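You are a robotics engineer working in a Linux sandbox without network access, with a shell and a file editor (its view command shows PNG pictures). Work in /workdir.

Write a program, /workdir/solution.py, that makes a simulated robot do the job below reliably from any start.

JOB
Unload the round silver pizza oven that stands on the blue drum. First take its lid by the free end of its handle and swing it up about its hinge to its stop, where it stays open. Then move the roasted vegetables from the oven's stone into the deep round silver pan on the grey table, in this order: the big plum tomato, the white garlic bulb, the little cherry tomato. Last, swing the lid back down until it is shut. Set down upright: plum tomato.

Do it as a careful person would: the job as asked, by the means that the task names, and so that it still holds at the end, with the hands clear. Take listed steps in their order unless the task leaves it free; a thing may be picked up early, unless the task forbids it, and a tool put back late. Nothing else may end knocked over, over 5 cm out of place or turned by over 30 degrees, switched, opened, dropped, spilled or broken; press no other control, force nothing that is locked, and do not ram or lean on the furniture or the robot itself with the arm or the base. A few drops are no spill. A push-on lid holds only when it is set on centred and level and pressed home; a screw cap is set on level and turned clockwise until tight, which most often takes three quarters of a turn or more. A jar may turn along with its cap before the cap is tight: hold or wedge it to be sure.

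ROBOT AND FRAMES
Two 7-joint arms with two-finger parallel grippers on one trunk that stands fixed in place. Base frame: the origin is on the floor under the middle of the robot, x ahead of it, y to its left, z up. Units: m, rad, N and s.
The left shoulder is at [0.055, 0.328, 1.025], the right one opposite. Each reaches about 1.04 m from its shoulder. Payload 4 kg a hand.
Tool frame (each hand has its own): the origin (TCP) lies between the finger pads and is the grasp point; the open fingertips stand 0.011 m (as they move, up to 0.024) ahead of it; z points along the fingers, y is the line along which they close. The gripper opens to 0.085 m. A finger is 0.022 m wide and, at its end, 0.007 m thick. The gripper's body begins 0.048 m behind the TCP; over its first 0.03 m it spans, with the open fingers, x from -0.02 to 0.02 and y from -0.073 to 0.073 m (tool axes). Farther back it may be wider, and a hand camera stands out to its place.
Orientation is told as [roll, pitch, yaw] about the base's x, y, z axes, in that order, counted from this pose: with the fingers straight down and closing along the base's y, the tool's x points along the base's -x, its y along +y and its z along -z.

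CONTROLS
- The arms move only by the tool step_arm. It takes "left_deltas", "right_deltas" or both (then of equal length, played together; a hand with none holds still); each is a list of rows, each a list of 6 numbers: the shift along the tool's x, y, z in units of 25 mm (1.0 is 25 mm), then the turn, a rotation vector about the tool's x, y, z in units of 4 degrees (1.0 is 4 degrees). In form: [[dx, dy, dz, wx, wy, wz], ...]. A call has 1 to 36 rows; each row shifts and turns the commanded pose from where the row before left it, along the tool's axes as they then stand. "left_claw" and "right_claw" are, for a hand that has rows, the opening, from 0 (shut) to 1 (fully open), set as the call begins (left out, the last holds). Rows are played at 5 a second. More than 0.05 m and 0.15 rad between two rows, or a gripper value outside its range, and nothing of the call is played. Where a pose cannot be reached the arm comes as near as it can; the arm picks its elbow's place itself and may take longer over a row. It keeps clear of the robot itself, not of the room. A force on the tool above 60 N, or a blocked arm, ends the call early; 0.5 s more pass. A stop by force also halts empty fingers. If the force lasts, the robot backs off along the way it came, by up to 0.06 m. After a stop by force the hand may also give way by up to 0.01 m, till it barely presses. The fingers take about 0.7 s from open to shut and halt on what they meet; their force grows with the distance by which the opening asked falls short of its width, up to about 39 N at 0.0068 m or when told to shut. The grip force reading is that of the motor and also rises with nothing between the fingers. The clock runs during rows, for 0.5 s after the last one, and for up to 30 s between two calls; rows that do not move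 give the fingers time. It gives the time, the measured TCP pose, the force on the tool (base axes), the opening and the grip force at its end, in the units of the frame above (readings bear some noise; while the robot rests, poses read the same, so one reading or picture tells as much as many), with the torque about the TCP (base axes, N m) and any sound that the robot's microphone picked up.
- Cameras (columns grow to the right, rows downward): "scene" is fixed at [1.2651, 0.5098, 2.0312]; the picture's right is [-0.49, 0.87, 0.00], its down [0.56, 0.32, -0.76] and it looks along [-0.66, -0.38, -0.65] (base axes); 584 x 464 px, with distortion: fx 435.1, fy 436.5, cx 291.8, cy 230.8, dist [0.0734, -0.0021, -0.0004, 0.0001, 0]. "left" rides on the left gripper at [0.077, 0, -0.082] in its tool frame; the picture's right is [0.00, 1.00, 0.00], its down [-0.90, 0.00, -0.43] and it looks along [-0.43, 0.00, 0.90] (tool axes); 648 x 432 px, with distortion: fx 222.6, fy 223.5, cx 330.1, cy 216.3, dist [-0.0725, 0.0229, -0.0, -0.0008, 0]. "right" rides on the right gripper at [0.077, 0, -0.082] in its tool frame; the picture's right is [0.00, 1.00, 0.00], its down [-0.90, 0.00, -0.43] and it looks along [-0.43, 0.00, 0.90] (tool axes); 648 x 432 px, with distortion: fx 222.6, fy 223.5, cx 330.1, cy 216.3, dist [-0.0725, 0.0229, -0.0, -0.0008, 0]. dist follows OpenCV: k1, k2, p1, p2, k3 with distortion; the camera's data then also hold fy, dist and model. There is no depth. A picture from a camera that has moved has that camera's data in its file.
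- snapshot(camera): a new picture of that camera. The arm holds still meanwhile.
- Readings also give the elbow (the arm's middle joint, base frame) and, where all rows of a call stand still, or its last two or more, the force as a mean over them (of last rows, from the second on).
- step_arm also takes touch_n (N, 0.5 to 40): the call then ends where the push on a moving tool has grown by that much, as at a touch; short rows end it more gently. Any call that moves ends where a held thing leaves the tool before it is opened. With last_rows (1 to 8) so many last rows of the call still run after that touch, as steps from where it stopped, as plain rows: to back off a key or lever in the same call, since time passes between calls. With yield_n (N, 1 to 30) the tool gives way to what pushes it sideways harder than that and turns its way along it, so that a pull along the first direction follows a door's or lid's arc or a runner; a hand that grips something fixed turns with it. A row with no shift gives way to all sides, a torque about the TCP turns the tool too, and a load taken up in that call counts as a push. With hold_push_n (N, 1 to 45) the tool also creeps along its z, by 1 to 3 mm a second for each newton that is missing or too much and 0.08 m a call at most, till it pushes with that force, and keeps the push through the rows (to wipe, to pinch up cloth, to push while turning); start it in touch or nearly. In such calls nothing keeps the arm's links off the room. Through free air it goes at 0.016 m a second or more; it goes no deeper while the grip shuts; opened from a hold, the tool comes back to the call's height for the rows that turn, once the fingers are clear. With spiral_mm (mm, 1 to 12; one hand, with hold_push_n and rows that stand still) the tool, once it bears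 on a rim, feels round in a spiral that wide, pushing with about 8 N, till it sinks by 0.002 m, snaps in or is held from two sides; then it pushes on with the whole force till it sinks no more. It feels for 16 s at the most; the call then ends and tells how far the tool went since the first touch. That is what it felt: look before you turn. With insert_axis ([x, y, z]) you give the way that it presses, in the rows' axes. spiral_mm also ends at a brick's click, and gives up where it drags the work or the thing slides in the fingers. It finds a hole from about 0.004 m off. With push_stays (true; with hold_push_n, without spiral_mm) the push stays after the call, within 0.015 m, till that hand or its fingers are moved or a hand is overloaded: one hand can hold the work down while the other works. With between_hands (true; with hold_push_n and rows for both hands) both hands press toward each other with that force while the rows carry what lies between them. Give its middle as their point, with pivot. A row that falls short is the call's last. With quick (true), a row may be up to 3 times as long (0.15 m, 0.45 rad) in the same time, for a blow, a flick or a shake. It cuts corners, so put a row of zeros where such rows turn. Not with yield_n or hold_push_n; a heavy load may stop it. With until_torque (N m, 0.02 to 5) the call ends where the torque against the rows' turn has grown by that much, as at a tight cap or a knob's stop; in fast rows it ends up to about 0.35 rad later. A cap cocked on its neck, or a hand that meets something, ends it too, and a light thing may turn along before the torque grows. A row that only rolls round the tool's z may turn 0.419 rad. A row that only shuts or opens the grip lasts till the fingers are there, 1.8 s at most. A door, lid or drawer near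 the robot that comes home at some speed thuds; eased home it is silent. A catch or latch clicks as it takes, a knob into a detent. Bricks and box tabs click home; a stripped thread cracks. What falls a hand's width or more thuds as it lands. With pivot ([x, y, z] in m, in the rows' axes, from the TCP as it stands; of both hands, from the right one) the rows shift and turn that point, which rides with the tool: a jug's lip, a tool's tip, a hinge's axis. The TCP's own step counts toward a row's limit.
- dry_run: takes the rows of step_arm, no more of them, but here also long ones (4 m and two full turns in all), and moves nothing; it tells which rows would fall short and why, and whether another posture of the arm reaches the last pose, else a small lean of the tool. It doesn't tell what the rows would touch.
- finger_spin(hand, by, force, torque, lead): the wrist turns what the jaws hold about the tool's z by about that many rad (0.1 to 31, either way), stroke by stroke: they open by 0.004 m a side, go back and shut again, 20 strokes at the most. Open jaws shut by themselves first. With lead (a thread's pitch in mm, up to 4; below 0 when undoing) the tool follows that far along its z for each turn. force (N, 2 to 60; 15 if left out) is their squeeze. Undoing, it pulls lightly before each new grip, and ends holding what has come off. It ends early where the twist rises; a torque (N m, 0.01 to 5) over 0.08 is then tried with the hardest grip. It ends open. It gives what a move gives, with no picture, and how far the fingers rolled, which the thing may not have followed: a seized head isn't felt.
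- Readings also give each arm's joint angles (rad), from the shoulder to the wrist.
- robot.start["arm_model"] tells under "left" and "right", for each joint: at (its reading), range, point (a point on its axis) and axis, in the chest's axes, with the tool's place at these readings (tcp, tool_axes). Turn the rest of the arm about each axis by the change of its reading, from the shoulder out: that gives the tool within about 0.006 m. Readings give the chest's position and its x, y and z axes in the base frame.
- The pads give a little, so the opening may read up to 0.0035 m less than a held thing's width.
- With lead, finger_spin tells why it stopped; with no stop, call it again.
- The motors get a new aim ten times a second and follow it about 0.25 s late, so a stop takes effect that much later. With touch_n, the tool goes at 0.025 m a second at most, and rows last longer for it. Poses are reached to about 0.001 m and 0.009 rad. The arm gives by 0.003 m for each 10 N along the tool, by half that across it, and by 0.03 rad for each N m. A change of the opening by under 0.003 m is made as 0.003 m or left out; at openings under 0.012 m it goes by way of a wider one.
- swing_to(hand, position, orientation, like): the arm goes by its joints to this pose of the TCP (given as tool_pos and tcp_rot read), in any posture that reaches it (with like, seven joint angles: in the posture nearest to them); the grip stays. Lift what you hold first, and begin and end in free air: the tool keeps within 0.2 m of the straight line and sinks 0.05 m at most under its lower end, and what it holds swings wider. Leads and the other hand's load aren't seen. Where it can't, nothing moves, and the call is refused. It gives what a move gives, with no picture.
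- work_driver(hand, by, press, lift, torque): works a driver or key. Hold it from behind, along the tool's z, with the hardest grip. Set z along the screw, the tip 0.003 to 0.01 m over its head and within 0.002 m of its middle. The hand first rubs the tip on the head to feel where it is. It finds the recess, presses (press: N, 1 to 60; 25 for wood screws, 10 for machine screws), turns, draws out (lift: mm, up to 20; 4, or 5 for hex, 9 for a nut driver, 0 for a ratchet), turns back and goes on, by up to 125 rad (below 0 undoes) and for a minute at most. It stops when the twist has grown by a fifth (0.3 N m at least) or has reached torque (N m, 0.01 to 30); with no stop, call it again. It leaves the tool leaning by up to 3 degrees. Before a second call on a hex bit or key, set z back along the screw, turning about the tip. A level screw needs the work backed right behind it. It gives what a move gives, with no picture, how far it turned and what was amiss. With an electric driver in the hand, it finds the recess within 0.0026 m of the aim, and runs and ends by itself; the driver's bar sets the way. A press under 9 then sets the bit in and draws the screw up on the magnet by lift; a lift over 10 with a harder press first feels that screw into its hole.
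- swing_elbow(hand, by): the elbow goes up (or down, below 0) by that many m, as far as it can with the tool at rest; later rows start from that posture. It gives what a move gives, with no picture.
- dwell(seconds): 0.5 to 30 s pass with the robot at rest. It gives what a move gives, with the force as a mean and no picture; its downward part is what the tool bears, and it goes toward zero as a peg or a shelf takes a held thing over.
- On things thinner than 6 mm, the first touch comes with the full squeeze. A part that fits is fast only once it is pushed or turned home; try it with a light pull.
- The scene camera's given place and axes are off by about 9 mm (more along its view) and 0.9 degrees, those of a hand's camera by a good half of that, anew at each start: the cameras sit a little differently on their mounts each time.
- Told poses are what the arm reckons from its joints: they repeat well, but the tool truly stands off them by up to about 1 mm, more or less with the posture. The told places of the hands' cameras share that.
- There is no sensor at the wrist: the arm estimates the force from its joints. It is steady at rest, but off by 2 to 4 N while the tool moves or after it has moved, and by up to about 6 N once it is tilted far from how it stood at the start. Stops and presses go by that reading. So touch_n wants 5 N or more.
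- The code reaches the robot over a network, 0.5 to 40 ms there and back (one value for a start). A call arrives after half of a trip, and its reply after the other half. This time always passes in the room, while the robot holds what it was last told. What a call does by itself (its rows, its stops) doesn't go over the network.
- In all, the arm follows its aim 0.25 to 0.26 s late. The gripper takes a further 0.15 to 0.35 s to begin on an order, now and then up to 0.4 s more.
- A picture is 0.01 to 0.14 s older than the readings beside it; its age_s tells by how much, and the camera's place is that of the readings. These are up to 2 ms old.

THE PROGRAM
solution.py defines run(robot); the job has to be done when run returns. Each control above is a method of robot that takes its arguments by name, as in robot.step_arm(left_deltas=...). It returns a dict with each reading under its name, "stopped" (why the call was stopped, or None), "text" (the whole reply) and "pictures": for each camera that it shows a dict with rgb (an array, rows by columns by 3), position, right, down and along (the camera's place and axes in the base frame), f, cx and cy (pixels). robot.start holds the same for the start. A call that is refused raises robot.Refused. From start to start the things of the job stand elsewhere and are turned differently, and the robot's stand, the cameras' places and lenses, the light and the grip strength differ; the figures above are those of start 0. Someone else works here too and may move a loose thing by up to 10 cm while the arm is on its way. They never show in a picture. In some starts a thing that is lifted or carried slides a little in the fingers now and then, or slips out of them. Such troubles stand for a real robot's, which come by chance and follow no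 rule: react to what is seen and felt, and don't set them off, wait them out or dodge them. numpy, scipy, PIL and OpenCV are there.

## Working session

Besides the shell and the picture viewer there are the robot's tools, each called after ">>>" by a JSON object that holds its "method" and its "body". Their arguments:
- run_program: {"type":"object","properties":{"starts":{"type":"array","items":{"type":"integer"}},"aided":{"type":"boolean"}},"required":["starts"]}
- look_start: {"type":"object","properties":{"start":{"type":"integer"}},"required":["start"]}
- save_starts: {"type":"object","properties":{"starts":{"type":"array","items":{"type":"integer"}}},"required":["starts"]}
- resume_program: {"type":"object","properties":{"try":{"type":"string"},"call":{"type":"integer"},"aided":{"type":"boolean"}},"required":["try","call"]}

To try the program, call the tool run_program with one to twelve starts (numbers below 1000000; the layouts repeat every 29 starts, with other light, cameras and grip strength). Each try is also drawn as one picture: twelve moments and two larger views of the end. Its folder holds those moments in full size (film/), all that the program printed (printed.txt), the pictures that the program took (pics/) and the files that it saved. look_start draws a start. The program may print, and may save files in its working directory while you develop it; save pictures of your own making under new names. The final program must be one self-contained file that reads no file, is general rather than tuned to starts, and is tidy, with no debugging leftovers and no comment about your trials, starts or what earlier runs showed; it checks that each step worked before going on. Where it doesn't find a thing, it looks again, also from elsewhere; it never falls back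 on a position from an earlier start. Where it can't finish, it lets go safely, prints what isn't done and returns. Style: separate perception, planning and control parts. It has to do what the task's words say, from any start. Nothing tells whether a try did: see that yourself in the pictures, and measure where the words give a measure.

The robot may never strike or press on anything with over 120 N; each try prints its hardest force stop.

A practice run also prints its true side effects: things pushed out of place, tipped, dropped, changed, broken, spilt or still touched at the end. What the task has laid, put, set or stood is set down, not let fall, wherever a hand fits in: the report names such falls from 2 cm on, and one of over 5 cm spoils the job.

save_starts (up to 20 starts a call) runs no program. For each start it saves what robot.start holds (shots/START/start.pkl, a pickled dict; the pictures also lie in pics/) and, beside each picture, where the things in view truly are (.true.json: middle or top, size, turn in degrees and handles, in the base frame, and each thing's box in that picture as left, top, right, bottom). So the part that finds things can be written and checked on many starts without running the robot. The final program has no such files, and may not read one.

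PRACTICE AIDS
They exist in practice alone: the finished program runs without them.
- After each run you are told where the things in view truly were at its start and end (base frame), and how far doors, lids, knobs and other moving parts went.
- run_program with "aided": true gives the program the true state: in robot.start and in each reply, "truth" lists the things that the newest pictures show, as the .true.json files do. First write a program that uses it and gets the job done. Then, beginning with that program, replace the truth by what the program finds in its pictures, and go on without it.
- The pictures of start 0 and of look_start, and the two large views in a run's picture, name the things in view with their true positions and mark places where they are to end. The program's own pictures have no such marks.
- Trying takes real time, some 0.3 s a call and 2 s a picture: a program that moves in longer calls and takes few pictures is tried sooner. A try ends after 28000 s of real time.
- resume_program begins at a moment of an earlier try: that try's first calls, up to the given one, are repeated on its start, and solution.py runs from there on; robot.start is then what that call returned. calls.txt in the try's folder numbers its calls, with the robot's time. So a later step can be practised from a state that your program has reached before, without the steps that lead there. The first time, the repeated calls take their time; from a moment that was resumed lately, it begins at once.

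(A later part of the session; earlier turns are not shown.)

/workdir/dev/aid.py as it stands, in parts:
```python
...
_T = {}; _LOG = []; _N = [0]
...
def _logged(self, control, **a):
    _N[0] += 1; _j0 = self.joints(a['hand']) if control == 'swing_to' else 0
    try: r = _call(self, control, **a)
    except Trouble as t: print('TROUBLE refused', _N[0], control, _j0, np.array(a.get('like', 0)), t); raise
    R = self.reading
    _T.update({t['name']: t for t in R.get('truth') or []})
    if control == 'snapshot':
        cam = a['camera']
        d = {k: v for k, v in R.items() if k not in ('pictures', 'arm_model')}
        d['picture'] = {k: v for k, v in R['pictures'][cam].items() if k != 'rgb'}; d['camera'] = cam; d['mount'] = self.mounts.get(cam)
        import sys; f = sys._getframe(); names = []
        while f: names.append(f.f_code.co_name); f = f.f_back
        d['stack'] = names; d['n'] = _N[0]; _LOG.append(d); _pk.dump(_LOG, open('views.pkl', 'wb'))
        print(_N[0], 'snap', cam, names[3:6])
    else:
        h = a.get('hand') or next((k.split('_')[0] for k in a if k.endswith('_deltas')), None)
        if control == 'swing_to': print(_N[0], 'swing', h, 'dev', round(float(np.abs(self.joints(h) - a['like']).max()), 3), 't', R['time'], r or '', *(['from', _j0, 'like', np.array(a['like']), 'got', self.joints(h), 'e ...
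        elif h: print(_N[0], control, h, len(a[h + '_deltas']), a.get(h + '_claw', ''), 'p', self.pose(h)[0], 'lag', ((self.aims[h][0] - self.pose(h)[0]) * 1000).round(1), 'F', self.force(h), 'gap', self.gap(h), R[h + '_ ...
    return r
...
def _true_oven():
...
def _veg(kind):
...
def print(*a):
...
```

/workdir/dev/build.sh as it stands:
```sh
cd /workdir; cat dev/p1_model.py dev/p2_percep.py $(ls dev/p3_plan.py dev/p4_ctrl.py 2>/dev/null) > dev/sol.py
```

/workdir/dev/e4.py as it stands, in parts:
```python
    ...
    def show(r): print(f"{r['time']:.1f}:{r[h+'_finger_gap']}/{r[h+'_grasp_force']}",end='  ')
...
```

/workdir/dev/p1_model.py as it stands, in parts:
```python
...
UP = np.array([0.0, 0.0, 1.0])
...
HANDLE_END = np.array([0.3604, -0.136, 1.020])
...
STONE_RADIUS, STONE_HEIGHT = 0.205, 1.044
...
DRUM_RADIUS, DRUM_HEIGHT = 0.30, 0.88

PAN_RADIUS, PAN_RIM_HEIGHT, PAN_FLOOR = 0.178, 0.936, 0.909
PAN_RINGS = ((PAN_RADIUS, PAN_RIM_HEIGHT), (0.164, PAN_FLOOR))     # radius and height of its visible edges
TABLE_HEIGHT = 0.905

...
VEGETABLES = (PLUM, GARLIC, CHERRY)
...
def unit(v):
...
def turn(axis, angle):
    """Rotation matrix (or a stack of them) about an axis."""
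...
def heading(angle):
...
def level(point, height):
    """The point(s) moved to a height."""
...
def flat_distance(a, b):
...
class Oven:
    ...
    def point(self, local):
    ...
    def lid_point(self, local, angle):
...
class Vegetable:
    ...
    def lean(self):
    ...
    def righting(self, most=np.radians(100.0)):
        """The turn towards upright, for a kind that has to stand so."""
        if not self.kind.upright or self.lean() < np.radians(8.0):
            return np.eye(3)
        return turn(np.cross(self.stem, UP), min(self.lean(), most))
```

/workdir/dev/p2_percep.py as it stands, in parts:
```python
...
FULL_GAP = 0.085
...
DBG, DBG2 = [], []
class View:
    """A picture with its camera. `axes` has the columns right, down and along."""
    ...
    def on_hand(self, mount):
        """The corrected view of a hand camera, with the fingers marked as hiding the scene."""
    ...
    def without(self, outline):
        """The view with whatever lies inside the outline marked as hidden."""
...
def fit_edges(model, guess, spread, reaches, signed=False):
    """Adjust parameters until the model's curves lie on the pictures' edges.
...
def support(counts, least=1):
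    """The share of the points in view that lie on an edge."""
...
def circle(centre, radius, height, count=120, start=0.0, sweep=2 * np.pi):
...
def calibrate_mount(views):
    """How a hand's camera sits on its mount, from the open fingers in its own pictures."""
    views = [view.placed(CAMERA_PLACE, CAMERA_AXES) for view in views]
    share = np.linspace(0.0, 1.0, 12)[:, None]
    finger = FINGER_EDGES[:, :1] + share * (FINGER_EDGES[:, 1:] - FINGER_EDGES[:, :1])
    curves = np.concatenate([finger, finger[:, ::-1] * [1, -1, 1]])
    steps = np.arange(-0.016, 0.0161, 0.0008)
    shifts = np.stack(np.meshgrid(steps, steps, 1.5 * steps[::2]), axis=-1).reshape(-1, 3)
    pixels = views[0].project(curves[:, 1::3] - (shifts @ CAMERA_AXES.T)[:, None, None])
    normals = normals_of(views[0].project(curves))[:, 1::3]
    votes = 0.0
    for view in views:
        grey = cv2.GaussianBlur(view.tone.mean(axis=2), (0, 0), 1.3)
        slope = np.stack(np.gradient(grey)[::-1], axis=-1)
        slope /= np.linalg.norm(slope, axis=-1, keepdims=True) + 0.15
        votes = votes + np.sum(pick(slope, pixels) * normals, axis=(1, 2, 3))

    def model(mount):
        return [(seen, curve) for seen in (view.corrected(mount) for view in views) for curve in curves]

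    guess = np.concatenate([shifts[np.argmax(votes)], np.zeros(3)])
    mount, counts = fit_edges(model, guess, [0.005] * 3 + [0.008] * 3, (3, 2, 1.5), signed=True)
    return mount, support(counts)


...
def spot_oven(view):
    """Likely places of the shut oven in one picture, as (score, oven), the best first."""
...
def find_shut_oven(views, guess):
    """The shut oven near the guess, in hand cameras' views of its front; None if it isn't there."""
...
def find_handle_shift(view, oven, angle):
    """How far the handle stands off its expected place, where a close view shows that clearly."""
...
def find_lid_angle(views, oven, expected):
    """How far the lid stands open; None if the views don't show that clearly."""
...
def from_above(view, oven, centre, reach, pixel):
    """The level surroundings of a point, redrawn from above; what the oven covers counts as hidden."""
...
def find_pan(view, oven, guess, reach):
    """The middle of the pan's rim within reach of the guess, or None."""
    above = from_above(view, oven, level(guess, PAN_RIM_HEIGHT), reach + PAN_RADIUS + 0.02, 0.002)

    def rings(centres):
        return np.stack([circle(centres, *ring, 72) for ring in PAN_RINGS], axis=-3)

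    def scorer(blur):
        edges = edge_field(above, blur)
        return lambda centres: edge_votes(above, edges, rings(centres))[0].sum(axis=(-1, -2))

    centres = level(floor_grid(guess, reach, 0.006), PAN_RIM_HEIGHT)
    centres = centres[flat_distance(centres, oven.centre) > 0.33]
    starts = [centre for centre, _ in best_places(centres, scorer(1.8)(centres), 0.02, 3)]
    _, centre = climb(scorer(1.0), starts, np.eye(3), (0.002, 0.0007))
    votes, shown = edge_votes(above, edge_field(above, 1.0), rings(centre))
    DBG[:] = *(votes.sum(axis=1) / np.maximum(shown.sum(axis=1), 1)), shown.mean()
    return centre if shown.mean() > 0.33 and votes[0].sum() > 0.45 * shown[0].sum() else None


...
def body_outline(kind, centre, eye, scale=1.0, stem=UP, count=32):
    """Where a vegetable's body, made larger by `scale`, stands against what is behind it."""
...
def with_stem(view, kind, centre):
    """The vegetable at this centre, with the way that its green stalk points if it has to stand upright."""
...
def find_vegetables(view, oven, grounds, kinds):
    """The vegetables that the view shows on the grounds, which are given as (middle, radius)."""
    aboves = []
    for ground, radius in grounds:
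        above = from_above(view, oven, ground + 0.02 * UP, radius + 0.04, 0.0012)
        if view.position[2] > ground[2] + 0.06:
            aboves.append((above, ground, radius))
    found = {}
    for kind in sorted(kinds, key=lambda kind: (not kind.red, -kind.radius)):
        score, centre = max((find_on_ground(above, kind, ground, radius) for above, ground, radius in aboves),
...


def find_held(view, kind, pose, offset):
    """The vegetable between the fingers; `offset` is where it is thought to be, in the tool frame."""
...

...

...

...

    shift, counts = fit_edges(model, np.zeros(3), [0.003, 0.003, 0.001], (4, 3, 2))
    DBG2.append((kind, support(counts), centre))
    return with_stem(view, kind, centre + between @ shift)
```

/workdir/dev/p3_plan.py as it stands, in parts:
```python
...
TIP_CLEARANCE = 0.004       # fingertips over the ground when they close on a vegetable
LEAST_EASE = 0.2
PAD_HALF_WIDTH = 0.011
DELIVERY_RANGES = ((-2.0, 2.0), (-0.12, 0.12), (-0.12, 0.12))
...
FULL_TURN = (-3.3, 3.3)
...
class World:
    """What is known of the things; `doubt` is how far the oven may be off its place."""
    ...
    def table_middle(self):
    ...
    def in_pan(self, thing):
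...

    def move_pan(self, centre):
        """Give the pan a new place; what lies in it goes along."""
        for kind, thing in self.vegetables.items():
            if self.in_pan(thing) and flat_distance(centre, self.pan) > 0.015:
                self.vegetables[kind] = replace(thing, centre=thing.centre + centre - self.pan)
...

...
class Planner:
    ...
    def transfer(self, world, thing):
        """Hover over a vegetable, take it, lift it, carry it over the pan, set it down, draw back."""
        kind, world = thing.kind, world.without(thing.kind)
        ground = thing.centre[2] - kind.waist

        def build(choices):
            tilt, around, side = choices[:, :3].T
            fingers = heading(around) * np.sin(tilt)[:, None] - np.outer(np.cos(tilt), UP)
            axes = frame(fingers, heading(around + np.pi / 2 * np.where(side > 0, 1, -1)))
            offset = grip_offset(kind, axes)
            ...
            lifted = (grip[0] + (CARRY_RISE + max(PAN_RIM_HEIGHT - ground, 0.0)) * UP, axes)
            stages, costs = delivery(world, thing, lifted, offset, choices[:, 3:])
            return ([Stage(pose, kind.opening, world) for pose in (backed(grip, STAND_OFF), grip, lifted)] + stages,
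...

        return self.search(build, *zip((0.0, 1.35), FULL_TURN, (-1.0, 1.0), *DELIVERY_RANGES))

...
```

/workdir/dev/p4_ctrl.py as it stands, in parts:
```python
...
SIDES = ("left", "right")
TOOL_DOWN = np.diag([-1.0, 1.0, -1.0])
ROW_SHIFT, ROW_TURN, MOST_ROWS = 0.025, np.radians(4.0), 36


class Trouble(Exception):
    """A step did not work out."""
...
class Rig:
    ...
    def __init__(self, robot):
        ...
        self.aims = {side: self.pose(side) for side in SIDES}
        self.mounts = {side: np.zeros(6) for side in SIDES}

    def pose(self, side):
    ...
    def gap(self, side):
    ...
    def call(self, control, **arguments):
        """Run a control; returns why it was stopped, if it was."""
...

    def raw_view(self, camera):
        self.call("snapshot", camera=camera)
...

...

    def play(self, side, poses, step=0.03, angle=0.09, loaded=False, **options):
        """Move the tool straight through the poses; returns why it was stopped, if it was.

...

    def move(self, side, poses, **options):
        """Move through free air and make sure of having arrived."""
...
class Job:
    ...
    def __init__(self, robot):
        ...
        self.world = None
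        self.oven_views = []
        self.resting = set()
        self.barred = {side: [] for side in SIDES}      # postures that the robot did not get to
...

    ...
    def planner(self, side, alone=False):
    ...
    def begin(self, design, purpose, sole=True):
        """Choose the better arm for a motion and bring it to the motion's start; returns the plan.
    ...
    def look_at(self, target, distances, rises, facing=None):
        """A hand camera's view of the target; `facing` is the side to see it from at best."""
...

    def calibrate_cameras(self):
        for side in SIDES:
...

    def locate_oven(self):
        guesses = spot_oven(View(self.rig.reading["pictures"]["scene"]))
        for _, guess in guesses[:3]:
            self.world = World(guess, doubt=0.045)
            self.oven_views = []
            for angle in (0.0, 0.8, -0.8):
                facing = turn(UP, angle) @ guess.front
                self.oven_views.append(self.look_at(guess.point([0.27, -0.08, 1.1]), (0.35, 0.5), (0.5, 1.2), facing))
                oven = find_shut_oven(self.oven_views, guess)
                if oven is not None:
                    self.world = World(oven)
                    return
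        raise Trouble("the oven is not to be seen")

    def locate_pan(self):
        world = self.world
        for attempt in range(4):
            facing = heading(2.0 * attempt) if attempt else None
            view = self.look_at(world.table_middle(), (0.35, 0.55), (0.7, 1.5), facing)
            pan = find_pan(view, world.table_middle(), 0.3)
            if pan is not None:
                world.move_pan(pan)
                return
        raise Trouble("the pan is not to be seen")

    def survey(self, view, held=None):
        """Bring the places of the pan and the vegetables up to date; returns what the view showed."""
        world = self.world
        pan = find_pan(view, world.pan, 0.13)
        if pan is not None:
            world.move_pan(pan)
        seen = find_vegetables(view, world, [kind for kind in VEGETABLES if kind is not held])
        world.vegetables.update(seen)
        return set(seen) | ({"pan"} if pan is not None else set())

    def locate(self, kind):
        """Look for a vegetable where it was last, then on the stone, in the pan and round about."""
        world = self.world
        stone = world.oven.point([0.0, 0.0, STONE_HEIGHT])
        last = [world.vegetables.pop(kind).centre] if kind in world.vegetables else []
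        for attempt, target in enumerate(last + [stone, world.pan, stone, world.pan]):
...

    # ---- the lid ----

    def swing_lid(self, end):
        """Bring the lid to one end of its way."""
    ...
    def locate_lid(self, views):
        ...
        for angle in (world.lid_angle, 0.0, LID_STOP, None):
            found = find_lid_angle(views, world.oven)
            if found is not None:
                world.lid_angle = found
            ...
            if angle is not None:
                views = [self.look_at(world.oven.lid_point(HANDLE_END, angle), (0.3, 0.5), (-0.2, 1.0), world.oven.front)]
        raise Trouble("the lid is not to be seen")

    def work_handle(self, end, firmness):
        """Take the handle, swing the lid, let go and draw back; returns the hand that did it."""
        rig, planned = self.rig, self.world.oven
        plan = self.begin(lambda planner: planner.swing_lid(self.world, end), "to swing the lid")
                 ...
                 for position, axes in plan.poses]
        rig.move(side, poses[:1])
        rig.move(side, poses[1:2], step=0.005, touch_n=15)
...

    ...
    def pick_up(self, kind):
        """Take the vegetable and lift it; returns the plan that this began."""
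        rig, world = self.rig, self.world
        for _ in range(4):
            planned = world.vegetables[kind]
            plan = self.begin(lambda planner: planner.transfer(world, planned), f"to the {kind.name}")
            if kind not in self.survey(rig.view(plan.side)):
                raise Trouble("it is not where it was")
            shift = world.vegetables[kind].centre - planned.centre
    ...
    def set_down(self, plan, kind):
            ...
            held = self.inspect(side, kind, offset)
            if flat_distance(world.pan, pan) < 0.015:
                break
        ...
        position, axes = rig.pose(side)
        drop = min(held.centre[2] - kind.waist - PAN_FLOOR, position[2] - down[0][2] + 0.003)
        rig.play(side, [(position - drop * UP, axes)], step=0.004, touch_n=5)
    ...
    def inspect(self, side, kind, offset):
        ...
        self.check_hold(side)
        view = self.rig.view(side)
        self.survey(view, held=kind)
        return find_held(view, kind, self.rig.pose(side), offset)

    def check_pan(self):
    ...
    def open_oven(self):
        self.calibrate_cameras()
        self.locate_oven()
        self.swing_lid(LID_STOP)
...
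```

```bash
cd /workdir/dev; cat t4.py; python3 - <<'E'
s=open('p3_plan.py').read()
s=s.replace('''            tilt, around, side = choices[:, :3].T
''','''            tilt, around = choices[:, :2].T
''').replace("heading(around + np.pi / 2 * np.where(side > 0, 1, -1)))","heading(around - np.pi / 2))").replace("offset, choices[:, 3:])","offset, choices[:, 2:])").replace("*zip((0.0, 1.35), FULL_TURN, (-1.0, 1.0), *DELIVERY_RANGES)","*zip((-0.25, 1.35), FULL_TURN, *DELIVERY_RANGES)")
s=s.replace('''        """Hover over a vegetable, take it, lift it, carry it over the pan, set it down, draw back."""
''','''        """Hover over a vegetable, take it, lift it, carry it over the pan, set it down, draw back.

        The fingers close level, and the hand leans so that its camera looks from above.
        """
''')
s=s.replace('''    def move_pan(self, centre):''','''    def grounds(self):
        """Where vegetables are meant to lie, as (middle, radius): the stone and the pan's floor."""
        return [(self.oven.point(STONE_HEIGHT * UP), STONE_RADIUS), (level(self.pan, PAN_FLOOR), PAN_FLOOR_RADIUS)]

    def stray_grounds(self):
        """Where they may come to lie if they fall: the table and the drum."""
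        return [(level(self.table_middle(), TABLE_HEIGHT), 0.35), (self.oven.point(DRUM_HEIGHT * UP), DRUM_RADIUS)]

    def astray(self, kind):
        thing = self.vegetables.get(kind)
        return thing is not None and thing.centre[2] < STONE_HEIGHT and not self.in_pan(thing)

    def move_pan(self, centre):''').replace("flat_distance(centre, self.pan) > 0.015:","flat_distance(centre, self.pan) > PAN_PLAY:").replace("LEAST_EASE = 0.2\n","PAN_PLAY = 0.022            # two sightings of the pan that differ by more mean that it has been moved\nLEAST_EASE = 0.2\n")
open('p3_plan.py','w').write(s)
s=open('p1_model.py').read()
s=s.replace('''PAN_RADIUS, PAN_RIM_HEIGHT, PAN_FLOOR = 0.178, 0.936, 0.909
PAN_RINGS = ((PAN_RADIUS, PAN_RIM_HEIGHT), (0.164, PAN_FLOOR))     # radius and height of its visible edges
''','''PAN_RADIUS, PAN_RIM_HEIGHT = 0.178, 0.936
PAN_FLOOR_RADIUS, PAN_FLOOR = 0.164, 0.909
''').replace('self.lean() < np.radians(8.0)','self.lean() < np.radians(12.0)')
open('p1_model.py','w').write(s)
s=open('p2_percep.py').read()
s=s.replace('''        return np.stack([circle(centres, *ring, 72) for ring in PAN_RINGS], axis=-3)''','''        return np.stack([circle(centres, PAN_RADIUS, PAN_RIM_HEIGHT, 72),
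                         circle(centres, PAN_FLOOR_RADIUS, PAN_FLOOR, 72)], axis=-3)''')
s=s.replace('''    mount, counts = fit_edges(model, guess, [0.005] * 3 + [0.008] * 3, (3, 2, 1.5), signed=True)
    return mount, support(counts)
''','''    return fit_edges(model, guess, [0.005] * 3 + [0.008] * 3, (3, 2, 1.5), signed=True)[0]
''')
s=s.replace('''    DBG2.append((kind, support(counts), centre))
    return with_stem(view, kind, centre + between @ shift)
''','''    DBG2.append((kind, support(counts), centre))
    return with_stem(view, kind, centre + between @ shift if support(counts) > 0.6 else centre)
''')
s=s.replace('''    above = from_above(view, oven, level(guess''','''    if view.position[2] < PAN_RIM_HEIGHT + 0.04:
        return None
    above = from_above(view, oven, level(guess''')
s=s.replace('''    aboves = []
    for ground, radius in grounds:
        above = from_above(view, oven, ground + 0.02 * UP, radius + 0.04, 0.0012)
        if view.position[2] > ground[2] + 0.06:
            aboves.append((above, ground, radius))
''','''    aboves = [(from_above(view, oven, ground + 0.02 * UP, radius + 0.04, 0.0012), ground, radius)
              for ground, radius in grounds if kinds and view.position[2] > ground[2] + 0.06]
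''')
open('p2_percep.py','w').write(s)

s=open('p4_ctrl.py').read()
s=s.replace('''        self.mounts = {side: np.zeros(6) for side in SIDES}
''','''        self.finger_views = {side: [View(robot.start["pictures"][side])] for side in SIDES}
        self.mounts = {side: calibrate_mount(self.finger_views[side]) for side in SIDES}
''')
i=s.index('    def raw_view'); j=s.index('    def play(')
s=s[:i]+'''    def scene_view(self):
        self.call("snapshot", camera="scene")
        return View(self.reading["pictures"]["scene"])

    def view(self, side):
        """A hand camera's view; the first few with open fingers also tell how the camera is mounted."""
        self.call("snapshot", camera=side)
        view = View(self.reading["pictures"][side], self.gap(side))
        if view.gap > FULL_GAP - 0.0005 and len(self.finger_views[side]) < 3:
            self.finger_views[side].append(view)
            self.mounts[side] = calibrate_mount(self.finger_views[side])
        return view.on_hand(self.mounts[side])

'''+s[j:]
s=s.replace('        self.oven_views = []\n        self.resting','        self.resting')
i=s.index('    def calibrate_cameras'); j=s.index('    # ---- the lid ----')
s=s[:i]+'''    def locate_oven(self):
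        """Spot the oven in the scene camera's picture, and make sure of it from near by."""
        for _ in range(2):
            for _, guess in spot_oven(self.rig.scene_view())[:3]:
                self.world, views = World(guess, doubt=0.045), []
                for angle in (0.0, 0.8, -0.8):
                    views.append(self.look_at(guess.point([0.27, -0.08, 1.1]), (0.35, 0.5), (0.5, 1.2),
                                              turn(UP, angle) @ guess.front))
                    oven = find_shut_oven(views[-2:], guess)
                    if oven is not None:
                        self.world = World(oven)
                        return
        raise Trouble("the oven is not to be seen")

    def locate_pan(self):
        world = self.world
        for attempt in range(4):
            facing = heading(2.0 * attempt) if attempt else None
            view = self.look_at(world.table_middle(), (0.35, 0.55), (0.7, 1.5), facing)
            pan = find_pan(view, world.oven, world.table_middle(), 0.3)
            if pan is not None:
                world.move_pan(pan)
                return
        raise Trouble("the pan is not to be seen")

    def survey(self, view, held=None, lost=None):
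        """Bring the places of the pan and the vegetables up to date; returns the vegetables that the view showed.

        One that is `lost` is also looked for on the table and on the drum.
        """
        world = self.world
        pan = find_pan(view, world.oven, world.pan, 0.13)
        if pan is not None:
            world.move_pan(pan)
        kinds = [kind for kind in VEGETABLES if kind is not held]
        seen = find_vegetables(view, world.oven, world.grounds(), kinds)
        strays = [kind for kind in kinds if kind not in seen and (kind is lost or world.astray(kind))]
        seen.update(find_vegetables(view, world.oven, world.stray_grounds(), strays))
        world.vegetables.update(seen)
        return seen

    def locate(self, kind):
        """Look for a vegetable where it was last, then on the stone and in the pan, then round about."""
        world = self.world
        stone = world.oven.point(STONE_HEIGHT * UP)
        beside = level(world.oven.centre + DRUM_RADIUS * unit(level(world.pan - stone, 0.0)), DRUM_HEIGHT)
        last = [world.vegetables.pop(kind).centre] if kind in world.vegetables else []
        for target in last + [stone, world.pan]:
            if kind in self.survey(self.look_at(target, (0.28, 0.42), (0.7, 1.5))):
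                return
        for attempt, target in enumerate([beside, world.table_middle(), stone, world.pan] * 2):
            if kind in self.survey(self.look_at(target, (0.25, 0.4), (0.6, 1.5), heading(2.4 * attempt)), lost=kind):
                return
        raise Trouble(f"the {kind.name} is not to be seen")

'''+s[j:]
s=s.replace('''            found = find_lid_angle(views, world.oven)
''','''            found = find_lid_angle(views, world.oven, world.lid_angle)
''').replace('''                views = [self.look_at(world.oven.lid_point(HANDLE_END, angle), (0.3, 0.5), (-0.2, 1.0), world.oven.front)]
''','''                handle = world.oven.lid_point(HANDLE_END, angle)
                views = [self.look_at(handle, (0.3, 0.5), (-0.2, 1.0), world.oven.front)]
''')
i=s.index('        rig, planned = self.rig, self.world.oven'); j=s.index('        rig.move(side, poses[:1])')
s=s[:i]+'''        rig, world = self.rig, self.world
        plan = self.begin(lambda planner: planner.swing_lid(world, end), "to swing the lid")
        side = plan.side
        shift = find_handle_shift(rig.view(side), world.oven, world.lid_angle)
        poses = [(position + shift, axes) for position, axes in plan.poses]
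'''+s[j:]
s=s.replace('''        view = self.rig.view(side)
        self.survey(view, held=kind)
        return find_held(view, kind, self.rig.pose(side), offset)
''','''        view, pose = self.rig.view(side), self.rig.pose(side)
        held = find_held(view, kind, pose, offset)
        self.survey(view.without(body_outline(kind, held.centre, view.position, 1.2)), held=kind)
        slide = held.centre - pose[0] - pose[1] @ offset
        return replace(held, centre=held.centre - unit(slide) * min(np.linalg.norm(slide), SIGHT_ERROR))
''')
s=s.replace("if flat_distance(world.pan, pan) < 0.015:","if flat_distance(world.pan, pan) < PAN_PLAY:")
s=s.replace("drop = min(held.centre[2] - kind.waist - PAN_FLOOR, position[2] - down[0][2] + 0.003)","drop = min(held.centre[2] - kind.waist - PAN_FLOOR - 0.001, position[2] - down[0][2] + 0.002)")
s=s.replace("        self.calibrate_cameras()\n","")
s=s.replace("ROW_SHIFT, ROW_TURN, MOST_ROWS = 0.025, np.radians(4.0), 36\n","ROW_SHIFT, ROW_TURN, MOST_ROWS = 0.025, np.radians(4.0), 36\nSIGHT_ERROR = 0.004         # so much of a held thing's seeming slide is put down to the camera\n")
open('p4_ctrl.py','w').write(s)

s=open('aid.py').read()
s=s.replace("d['mount'] = self.mounts.get(cam)","d['mount'] = getattr(self, 'mounts', {}).get(cam)")
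s=s.replace("(r or '')[:70], R.get('sound', R.get('sounds', '')))","(r or '')[:70], R.get('sound', R.get('sounds', '')), R['text'][:R['text'].find('time')][:300] if np.linalg.norm(self.aims[h][0] - self.pose(h)[0]) > .008 and any(map(any, a[h + '_deltas'])) else '')")
s+='''
def _spy(name, show):
    f = globals()[name]
    def g(*a):
        DBG[:] = []; DBG2[:] = []; t = _tm.process_time(); r = f(*a)
        try: s = show(r, *a)
        except KeyError as e: s = f'{r} (no truth {e})'
        print('   ', name, s, f'{_tm.process_time() - t:.1f}s'); return r
    globals()[name] = g
def _err(k, c):
    return ((c - _veg(k).centre) * 1000).round(1) if k.name in _T else c
def _lean(k):
    c = np.array(_T[k.name]['corners']); n = unit(np.cross(c[1] - c[0], c[3] - c[0])); return round(float(np.degrees(np.arccos(abs(n[2])))))
_spy('find_shut_oven', lambda r, *a: f'{r and ((r.place - _true_oven().place) * [1000, 1000, 57.3]).round(1)} {np.round(DBG, 2)} guess {((a[1].place - _true_oven().place) * [1000, 1000, 57.3]).round(1)}')
_spy('find_handle_shift', lambda r, *a: f'{(r * 1000).round(1)} {np.round(DBG, 2)}')
_spy('find_lid_angle', lambda r, *a: f"{r and round(np.degrees(r), 1)} {np.round(DBG, 2)} true {_T['pizza oven lid']['now']}")
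_spy('find_pan', lambda r, *a: f"{None if r is None else ((r - _T['deep pizza pan']['centre'])[:2] * 1000).round(1)} {np.round(DBG, 2)} true {_T['deep pizza pan']['centre']}")
_spy('find_vegetables', lambda r, *a: ' | '.join(f"{k.name[:4]} {s:.2f}" + (f" {_err(k, c)}" + (f' lean {np.degrees(r[k].lean()):.0f}/{_lean(k)}' if k.upright else '') if k in r else '') for k, s, c in DBG2) + (f" true {[_T.get(k.name, {}).get('centre') for k in VEGETABLES]}" if DBG2 else ''))
_spy('find_held', lambda r, v, k, pose, off: f"{k.name[:4]} {_err(k, r.centre)} slid {((_veg(k).centre - pose[0] - pose[1] @ off) * 1000).round(1)} {[round(float(x[1]), 2) for x in DBG2]}" + (f' lean {np.degrees(r.lean()):.0f}/{_lean(k)}' if k.upright else ''))
'''
open('aid.py','w').write(s)
E
sh build.sh; python3 t4.py 0 3 9 26 5 6 2>&1 | cut -c1-200
```

```text
from tt import *
rng=np.random.default_rng(0)
for s in [int(a) for a in sys.argv[1:]]:
    S=st(s); o=true_oven(s); W=World(o,lid_angle=LID_STOP,pan=np.array(truth(s)['deep pizza pan']['centre'])); arms={h:Arm(S,h) for h in ('left','right')}
    for kind in (PLUM,CHERRY):
      for x,y in ((.15,0),(0,0),(-.15,0),(0,.16),(0,-.16),(-.1,.11),(-.1,-.11),(.11,.11),(.11,-.11)):
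        out=''
        for h,a in arms.items():
            P=Planner(a,a.known_joints,None,[],rng); t=time.time()
            r=P.transfer(W,Vegetable(kind,o.point([x,y,STONE_HEIGHT+kind.waist])))
            out+=f' | {h} {time.time()-t:.1f}s '+(f'c{r[0].cost:.2f} e{r[0].ease:.2f} tilt{np.degrees(np.arccos(-r[0].poses[1][1][2,2])):.0f}' if r else 'none               ')
        print(s,kind.name[:4],(x,y),out)
0 plum (0.15, 0)  | left 1.8s c0.24 e1.00 tilt27 | right 1.7s c0.39 e1.00 tilt29
0 plum (0, 0)  | left 1.8s c0.51 e1.00 tilt46 | right 1.8s c0.43 e0.99 tilt33
0 plum (-0.15, 0)  | left 1.9s none                | right 1.9s c0.49 e1.00 tilt41
0 plum (0, 0.16)  | left 2.0s c0.89 e0.87 tilt52 | right 1.8s c0.42 e1.00 tilt31
0 plum (0, -0.16)  | left 1.7s c1.00 e0.74 tilt54 | right 1.6s c0.45 e1.00 tilt38
0 plum (-0.1, 0.11)  | left 1.8s c2.26 e0.48 tilt58 | right 1.8s c0.49 e0.95 tilt36
0 plum (-0.1, -0.11)  | left 1.8s c3.38 e0.22 tilt62 | right 1.8s c0.51 e0.99 tilt41
0 plum (0.11, 0.11)  | left 1.7s c0.33 e1.00 tilt27 | right 1.7s c0.45 e1.00 tilt33
0 plum (0.11, -0.11)  | left 1.8s c0.52 e0.94 tilt36 | right 1.6s c0.40 e1.00 tilt40
0 cher (0.15, 0)  | left 1.7s c0.23 e0.99 tilt23 | right 1.8s c0.41 e1.00 tilt34
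0 cher (0, 0)  | left 1.7s c0.53 e1.00 tilt45 | right 1.8s c0.44 e1.00 tilt35
0 cher (-0.15, 0)  | left 1.9s none                | right 1.8s c0.51 e1.00 tilt42
0 cher (0, 0.16)  | left 2.0s c0.64 e0.95 tilt43 | right 1.8s c0.42 e1.00 tilt34
0 cher (0, -0.16)  | left 1.8s c0.78 e0.88 tilt51 | right 1.6s c0.46 e1.00 tilt42
0 cher (-0.1, 0.11)  | left 1.9s c2.04 e0.49 tilt57 | right 1.9s c0.47 e0.99 tilt40
0 cher (-0.1, -0.11)  | left 1.8s c3.08 e0.24 tilt61 | right 1.8s c0.49 e1.00 tilt40
0 cher (0.11, 0.11)  | left 1.8s c0.34 e1.00 tilt26 | right 1.7s c0.48 e0.97 tilt32
0 cher (0.11, -0.11)  | left 1.7s c0.40 e0.96 tilt35 | right 1.6s c0.40 e1.00 tilt36
3 plum (0.15, 0)  | left 1.6s none                | right 1.6s none               
3 plum (0, 0)  | left 1.7s none                | right 1.8s none               
3 plum (-0.15, 0)  | left 1.8s none                | right 1.9s none               
3 plum (0, 0.16)  | left 1.7s none                | right 1.8s none               
3 plum (0, -0.16)  | left 1.6s none                | right 1.8s c0.72 e0.86 tilt39
3 plum (-0.1, 0.11)  | left 1.9s none                | right 1.8s none               
3 plum (-0.1, -0.11)  | left 1.7s none                | right 1.9s c1.46 e0.40 tilt46
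3 plum (0.11, 0.11)  | left 1.8s none                | right 1.7s none               
3 plum (0.11, -0.11)  | left 1.5s none                | right 1.7s c1.15 e0.58 tilt42
3 cher (0.15, 0)  | left 1.6s none                | right 1.6s none               
3 cher (0, 0)  | left 1.7s none                | right 1.7s none               
3 cher (-0.15, 0)  | left 1.7s none                | right 2.0s none               
3 cher (0, 0.16)  | left 1.9s none                | right 1.9s none               
3 cher (0, -0.16)  | left 1.7s none                | right 1.8s c0.75 e0.88 tilt37
3 cher (-0.1, 0.11)  | left 1.9s none                | right 1.8s none               
3 cher (-0.1, -0.11)  | left 1.8s none                | right 1.8s c1.42 e0.42 tilt46
3 cher (0.11, 0.11)  | left 1.8s none                | right 1.7s none               
3 cher (0.11, -0.11)  | left 1.6s none                | right 1.6s c0.98 e0.63 tilt43
9 plum (0.15, 0)  | left 1.8s c0.44 e0.99 tilt34 | right 1.6s c0.43 e1.00 tilt33
9 plum (0, 0)  | left 1.8s c1.21 e0.75 tilt54 | right 1.8s c0.59 e1.00 tilt46
9 plum (-0.15, 0)  | left 1.9s none                | right 1.9s none               
9 plum (0, 0.16)  | left 1.9s c3.21 e0.21 tilt61 | right 1.8s c1.06 e0.53 tilt35
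9 plum (0, -0.16)  | left 1.8s c1.31 e0.55 tilt55 | right 1.7s c2.12 e0.51 tilt58
9 plum (-0.1, 0.11)  | left 1.9s none                | right 1.9s c1.22 e0.75 tilt54
9 plum (-0.1, -0.11)  | left 1.7s c3.33 e0.22 tilt62 | right 1.8s none               
9 plum (0.11, 0.11)  | left 1.8s c1.26 e0.46 tilt41 | right 1.8s c0.49 e0.98 tilt36
9 plum (0.11, -0.11)  | left 1.8s c0.41 e1.00 tilt32 | right 1.6s c0.74 e0.89 tilt49
9 cher (0.15, 0)  | left 1.7s c0.40 e1.00 tilt32 | right 1.6s c0.44 e1.00 tilt33
9 cher (0, 0)  | left 1.7s c1.02 e0.80 tilt53 | right 1.8s c0.64 e1.00 tilt46
9 cher (-0.15, 0)  | left 1.9s none                | right 1.8s none               
9 cher (0, 0.16)  | left 1.8s c3.29 e0.23 tilt61 | right 1.8s c0.72 e0.94 tilt42
9 cher (0, -0.16)  | left 1.7s c0.95 e0.76 tilt47 | right 1.5s c1.90 e0.54 tilt57
9 cher (-0.1, 0.11)  | left 1.8s none                | right 1.9s c1.10 e0.82 tilt53
9 cher (-0.1, -0.11)  | left 1.9s c3.22 e0.25 tilt61 | right 1.8s none               
9 cher (0.11, 0.11)  | left 1.7s c0.90 e0.72 tilt42 | right 1.7s c0.44 e1.00 tilt34
9 cher (0.11, -0.11)  | left 1.8s c0.48 e1.00 tilt35 | right 1.6s c0.57 e0.96 tilt42
26 plum (0.15, 0)  | left 1.7s none                | right 1.8s c0.11 e1.00 tilt12
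26 plum (0, 0)  | left 1.9s none                | right 1.8s c0.19 e1.00 tilt19
26 plum (-0.15, 0)  | left 2.0s none                | right 1.9s c0.31 e1.00 tilt31
26 plum (0, 0.16)  | left 2.0s none                | right 2.0s c0.23 e1.00 tilt19
26 plum (0, -0.16)  | left 1.7s none                | right 1.7s c0.21 e1.00 tilt26
26 plum (-0.1, 0.11)  | left 1.8s none                | right 1.5s c0.35 e1.00 tilt31
26 plum (-0.1, -0.11)  | left 1.5s none                | right 1.5s c0.28 e1.00 tilt31
26 plum (0.11, 0.11)  | left 1.5s none                | right 1.4s c0.13 e1.00 tilt11
26 plum (0.11, -0.11)  | left 1.3s none                | right 1.4s c0.16 e1.00 tilt10
26 cher (0.15, 0)  | left 1.3s none                | right 1.5s c0.11 e1.00 tilt11
26 cher (0, 0)  | left 1.8s none                | right 1.8s c0.24 e1.00 tilt19
26 cher (-0.15, 0)  | left 2.0s none                | right 1.8s c0.34 e1.00 tilt33
26 cher (0, 0.16)  | left 1.9s none                | right 1.8s c0.16 e1.00 tilt19
26 cher (0, -0.16)  | left 1.7s none                | right 1.7s c0.19 e1.00 tilt24
26 cher (-0.1, 0.11)  | left 2.0s none                | right 1.9s c0.38 e1.00 tilt32
26 cher (-0.1, -0.11)  | left 1.9s none                | right 1.9s c0.27 e1.00 tilt31
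26 cher (0.11, 0.11)  | left 1.8s c2.20 e0.29 tilt50 | right 1.8s c0.17 e1.00 tilt11
26 cher (0.11, -0.11)  | left 1.6s none                | right 1.6s c0.11 e1.00 tilt10
5 plum (0.15, 0)  | left 1.7s c0.32 e1.00 tilt27 | right 1.6s c0.63 e0.83 tilt37
5 plum (0, 0)  | left 1.7s c0.54 e1.00 tilt46 | right 1.7s c0.61 e0.98 tilt46
5 plum (-0.15, 0)  | left 1.9s none                | right 1.8s c0.62 e1.00 tilt48
5 plum (0, 0.16)  | left 1.9s c0.94 e0.78 tilt48 | right 1.8s c0.60 e0.91 tilt36
5 plum (0, -0.16)  | left 1.8s c0.89 e0.84 tilt52 | right 1.7s c0.61 e0.98 tilt48
5 plum (-0.1, 0.11)  | left 1.9s c2.27 e0.42 tilt59 | right 1.9s c0.71 e0.94 tilt35
5 plum (-0.1, -0.11)  | left 1.8s c3.38 e0.22 tilt62 | right 1.8s c0.64 e0.92 tilt44
5 plum (0.11, 0.11)  | left 1.7s c0.32 e1.00 tilt27 | right 1.7s c0.66 e0.94 tilt34
5 plum (0.11, -0.11)  | left 1.7s c0.60 e0.92 tilt35 | right 1.6s c0.56 e0.95 tilt35
5 cher (0.15, 0)  | left 1.7s c0.24 e1.00 tilt25 | right 1.8s c0.50 e0.97 tilt35
5 cher (0, 0)  | left 1.8s c0.55 e1.00 tilt47 | right 1.7s c0.52 e1.00 tilt35
5 cher (-0.15, 0)  | left 1.9s none                | right 1.9s c0.60 e1.00 tilt50
5 cher (0, 0.16)  | left 1.9s c0.71 e0.90 tilt43 | right 1.8s c0.58 e0.91 tilt36
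5 cher (0, -0.16)  | left 1.8s c0.84 e0.90 tilt51 | right 1.7s c0.57 e1.00 tilt49
5 cher (-0.1, 0.11)  | left 2.0s c1.99 e0.53 tilt57 | right 1.9s c0.60 e1.00 tilt35
5 cher (-0.1, -0.11)  | left 1.8s c3.27 e0.23 tilt61 | right 1.8s c0.63 e1.00 tilt49
5 cher (0.11, 0.11)  | left 1.8s c0.34 e1.00 tilt29 | right 1.7s c0.64 e0.94 tilt35
5 cher (0.11, -0.11)  | left 1.7s c0.33 e1.00 tilt35 | right 1.6s c0.52 e1.00 tilt35
6 plum (0.15, 0)  | left 1.7s c0.25 e1.00 tilt28 | right 1.6s c0.36 e1.00 tilt27
6 plum (0, 0)  | left 1.7s c0.52 e1.00 tilt47 | right 1.6s c0.39 e1.00 tilt32
6 plum (-0.15, 0)  | left 1.9s none                | right 2.0s c0.46 e1.00 tilt40
6 plum (0, 0.16)  | left 1.9s c0.86 e0.89 tilt49 | right 1.8s c0.40 e1.00 tilt32
6 plum (0, -0.16)  | left 1.7s c1.00 e0.78 tilt53 | right 1.6s c0.42 e1.00 tilt37
6 plum (-0.1, 0.11)  | left 1.9s c2.32 e0.41 tilt59 | right 2.0s c0.42 e1.00 tilt36
6 plum (-0.1, -0.11)  | left 1.8s c3.23 e0.23 tilt62 | right 1.7s c0.43 e1.00 tilt37
6 plum (0.11, 0.11)  | left 1.7s c0.36 e1.00 tilt29 | right 1.7s c0.39 e1.00 tilt26
6 plum (0.11, -0.11)  | left 1.8s c0.58 e0.83 tilt35 | right 1.6s c0.35 e1.00 tilt37
6 cher (0.15, 0)  | left 1.6s c0.23 e1.00 tilt22 | right 1.6s c0.34 e1.00 tilt29
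6 cher (0, 0)  | left 1.7s c0.47 e1.00 tilt45 | right 1.8s c0.41 e1.00 tilt39
6 cher (-0.15, 0)  | left 1.9s none                | right 1.9s c0.45 e1.00 tilt38
6 cher (0, 0.16)  | left 1.8s c0.60 e0.96 tilt43 | right 1.9s c0.36 e1.00 tilt29
6 cher (0, -0.16)  | left 1.4s c0.71 e0.92 tilt51 | right 1.4s c0.43 e1.00 tilt33
6 cher (-0.1, 0.11)  | left 1.6s c2.02 e0.48 tilt58 | right 1.6s c0.42 e1.00 tilt35
6 cher (-0.1, -0.11)  | left 1.5s c3.12 e0.28 tilt61 | right 1.5s c0.48 e1.00 tilt40
6 cher (0.11, 0.11)  | left 1.6s c0.36 e1.00 tilt26 | right 1.5s c0.38 e1.00 tilt30
6 cher (0.11, -0.11)  | left 1.5s c0.33 e1.00 tilt35 | right 1.4s c0.37 e1.00 tilt36
```

```bash
cd /workdir; sh dev/build.sh; cat dev/sol.py dev/aid.py > solution.py; python3 -c "
import ast;ast.parse(open('solution.py').read())"; python3 -m pyflakes dev/sol.py 2>&1 | head; grep -n "oven_views\|raw_view\|refine_oven" dev/sol.py
```

```text
python3.13: No module named pyflakes
```

>>> {"method": "run_program", "body": {"starts": [2,5], "aided": true}}

```text
start 2: the program ran to its end; ended at 325 s after 158 calls; force stops 0; side effects: none; picture: runs/020_start2/film.png
truly, at the start (base frame, m): pizza oven lid middle [0.665, -0.189, 1.183], turned to -0.0 degrees (shut 0.0, open 58.0); deep pizza pan middle [0.651, 0.263, 0.92], turned 54.0 degrees; oven thermometer needle middle [0.453, -0.076, 0.928], turned to 13.0 degrees (shut 0.0, open 250.0); oven gas knob middle [0.582, -0.561, 0.949], turned to -0.0 degrees (shut 0.0, open 180.0); slicer carriage middle [0.684, 0.564, 1.09], slid to 0.0 (shut 0.0, open 0.13); crumpled paper towel middle [0.665, -0.468, 0.872], its own corners [[0.614, -0.435, 0.869], [0.607, -0.486, 0.869], [0.715, -0.502, 0.869], [0.723, -0.451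, 0.868]], 99% lying open; slicer gauge plate middle [0.63, 0.683, 1.069], slid to 0.0 (shut 0.0, open 0.008)
truly, at the end (base frame, m): pizza oven lid middle [0.665, -0.189, 1.183], turned to -0.0 degrees (shut 0.0, open 58.0); plum tomato middle [0.572, 0.235, 0.933]; deep pizza pan middle [0.651, 0.263, 0.92], turned 55.0 degrees; garlic bulb middle [0.708, 0.193, 0.935], turned -150.0 degrees; cherry tomato middle [0.68, 0.285, 0.923], turned 148.0 degrees
truly, parts that move: pizza oven lid turns from 0 (shut) to 58 (open) degrees: -0 at the start, -0 to 58 on the way, -0 at the end; oven thermometer needle turns from 0 (shut) to 250 (open) degrees: 13 at the start, 13 to 13 on the way, 13 at the end; oven gas knob turns from 0 (shut) to 180 (open) degrees: -0 at the start, -0 to -0 on the way, -0 at the end; slicer carriage slides from 0 (shut) to 130 (open) mm: 0 at the start, 0 to 0 on the way, 0 at the end; slicer gauge plate slides from 0 (shut) to 8 (open) mm: 0 at the start, 0 to 0 on the way, 0 at the end; oven igniter key slides from 0 (shut) to 3 (open) mm: -0 at the start, -0 to -0 on the way, -0 at the end; slicer food pusher slides from 0 (shut) to 150 (open) mm: -0 at the start, -0 to -0 on the way, -0 at the end; slicer thickness knob turns from 0 (shut) to 180 (open) degrees: 0 at the start, 0 to 0 on the way, 0 at the end
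TROUBLE refused 12 swing_to [ 0.012 -0.096 -0.97   1.99   1.503  1.602 -1.372] [ 0.343  0.387 -1.208  2.083  2.345  1.537 -0.831] the robot refused swing_to: it found no way there; nothing moved
Trying the garlic bulb again: no arm finds a way to the garlic bulb
Done: the vegetables are in the pan and the lid is shut.

start 5: the program ran to its end; ended at 325 s after 169 calls; force stops 0; side effects: none; picture: runs/020_start5/film.png
truly, at the start (base frame, m): pizza oven lid middle [0.665, -0.239, 1.183], turned to -0.0 degrees (shut 0.0, open 58.0); deep pizza pan middle [0.695, 0.262, 0.92], turned -174.0 degrees; oven thermometer needle middle [0.453, -0.126, 0.928], turned to 13.0 degrees (shut 0.0, open 250.0); slicer carriage middle [0.684, 0.514, 1.09], slid to 0.0 (shut 0.0, open 0.13); oven gas knob middle [0.582, -0.611, 0.949], turned to -0.0 degrees (shut 0.0, open 180.0); slicer gauge plate middle [0.63, 0.633, 1.069], slid to 0.0 (shut 0.0, open 0.008); slicer food pusher middle [0.714, 0.583, 1.102], slid to -0.0 (shut 0.0, open 0.15); crumpled paper towel middle [0.665, -0.518, 0.872], its own corners [[0.614, -0.485, 0.869], [0.607, -0.536, 0.869], [0.715, -0.552, 0.869], [0.723, -0.501, 0.868]], 99% lying open; slicer thickness knob middle [0.615, 0.693, 1.011], turned to 0.0 degrees (shut 0.0, open 180.0)
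truly, at the end (base frame, m): pizza oven lid middle [0.665, -0.239, 1.183], turned to -0.0 degrees (shut 0.0, open 58.0); plum tomato middle [0.639, 0.195, 0.933]; deep pizza pan middle [0.695, 0.262, 0.92], turned -174.0 degrees; garlic bulb middle [0.711, 0.27, 0.935], turned 161.0 degrees; cherry tomato middle [0.604, 0.284, 0.923], turned -177.0 degrees; extractor pull cord middle [-0.26, -0.61, 1.412], slid to -0.0 (shut 0.0, open 0.012)
truly, parts that move: pizza oven lid turns from 0 (shut) to 58 (open) degrees: -0 at the start, -0 to 58 on the way, -0 at the end; oven thermometer needle turns from 0 (shut) to 250 (open) degrees: 13 at the start, 13 to 13 on the way, 13 at the end; slicer carriage slides from 0 (shut) to 130 (open) mm: 0 at the start, 0 to 0 on the way, 0 at the end; oven gas knob turns from 0 (shut) to 180 (open) degrees: -0 at the start, -0 to -0 on the way, -0 at the end; slicer gauge plate slides from 0 (shut) to 8 (open) mm: 0 at the start, 0 to 0 on the way, 0 at the end; slicer food pusher slides from 0 (shut) to 150 (open) mm: -0 at the start, -0 to -0 on the way, -0 at the end; slicer thickness knob turns from 0 (shut) to 180 (open) degrees: 0 at the start, 0 to 0 on the way, 0 at the end; oven igniter key slides from 0 (shut) to 3 (open) mm: -0 at the start, -0 to -0 on the way, -0 at the end
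Trying the cherry tomato again: it is not between the fingers
Trying the cherry tomato again: it is not between the fingers
Done: the vegetables are in the pan and the lid is shut.
```

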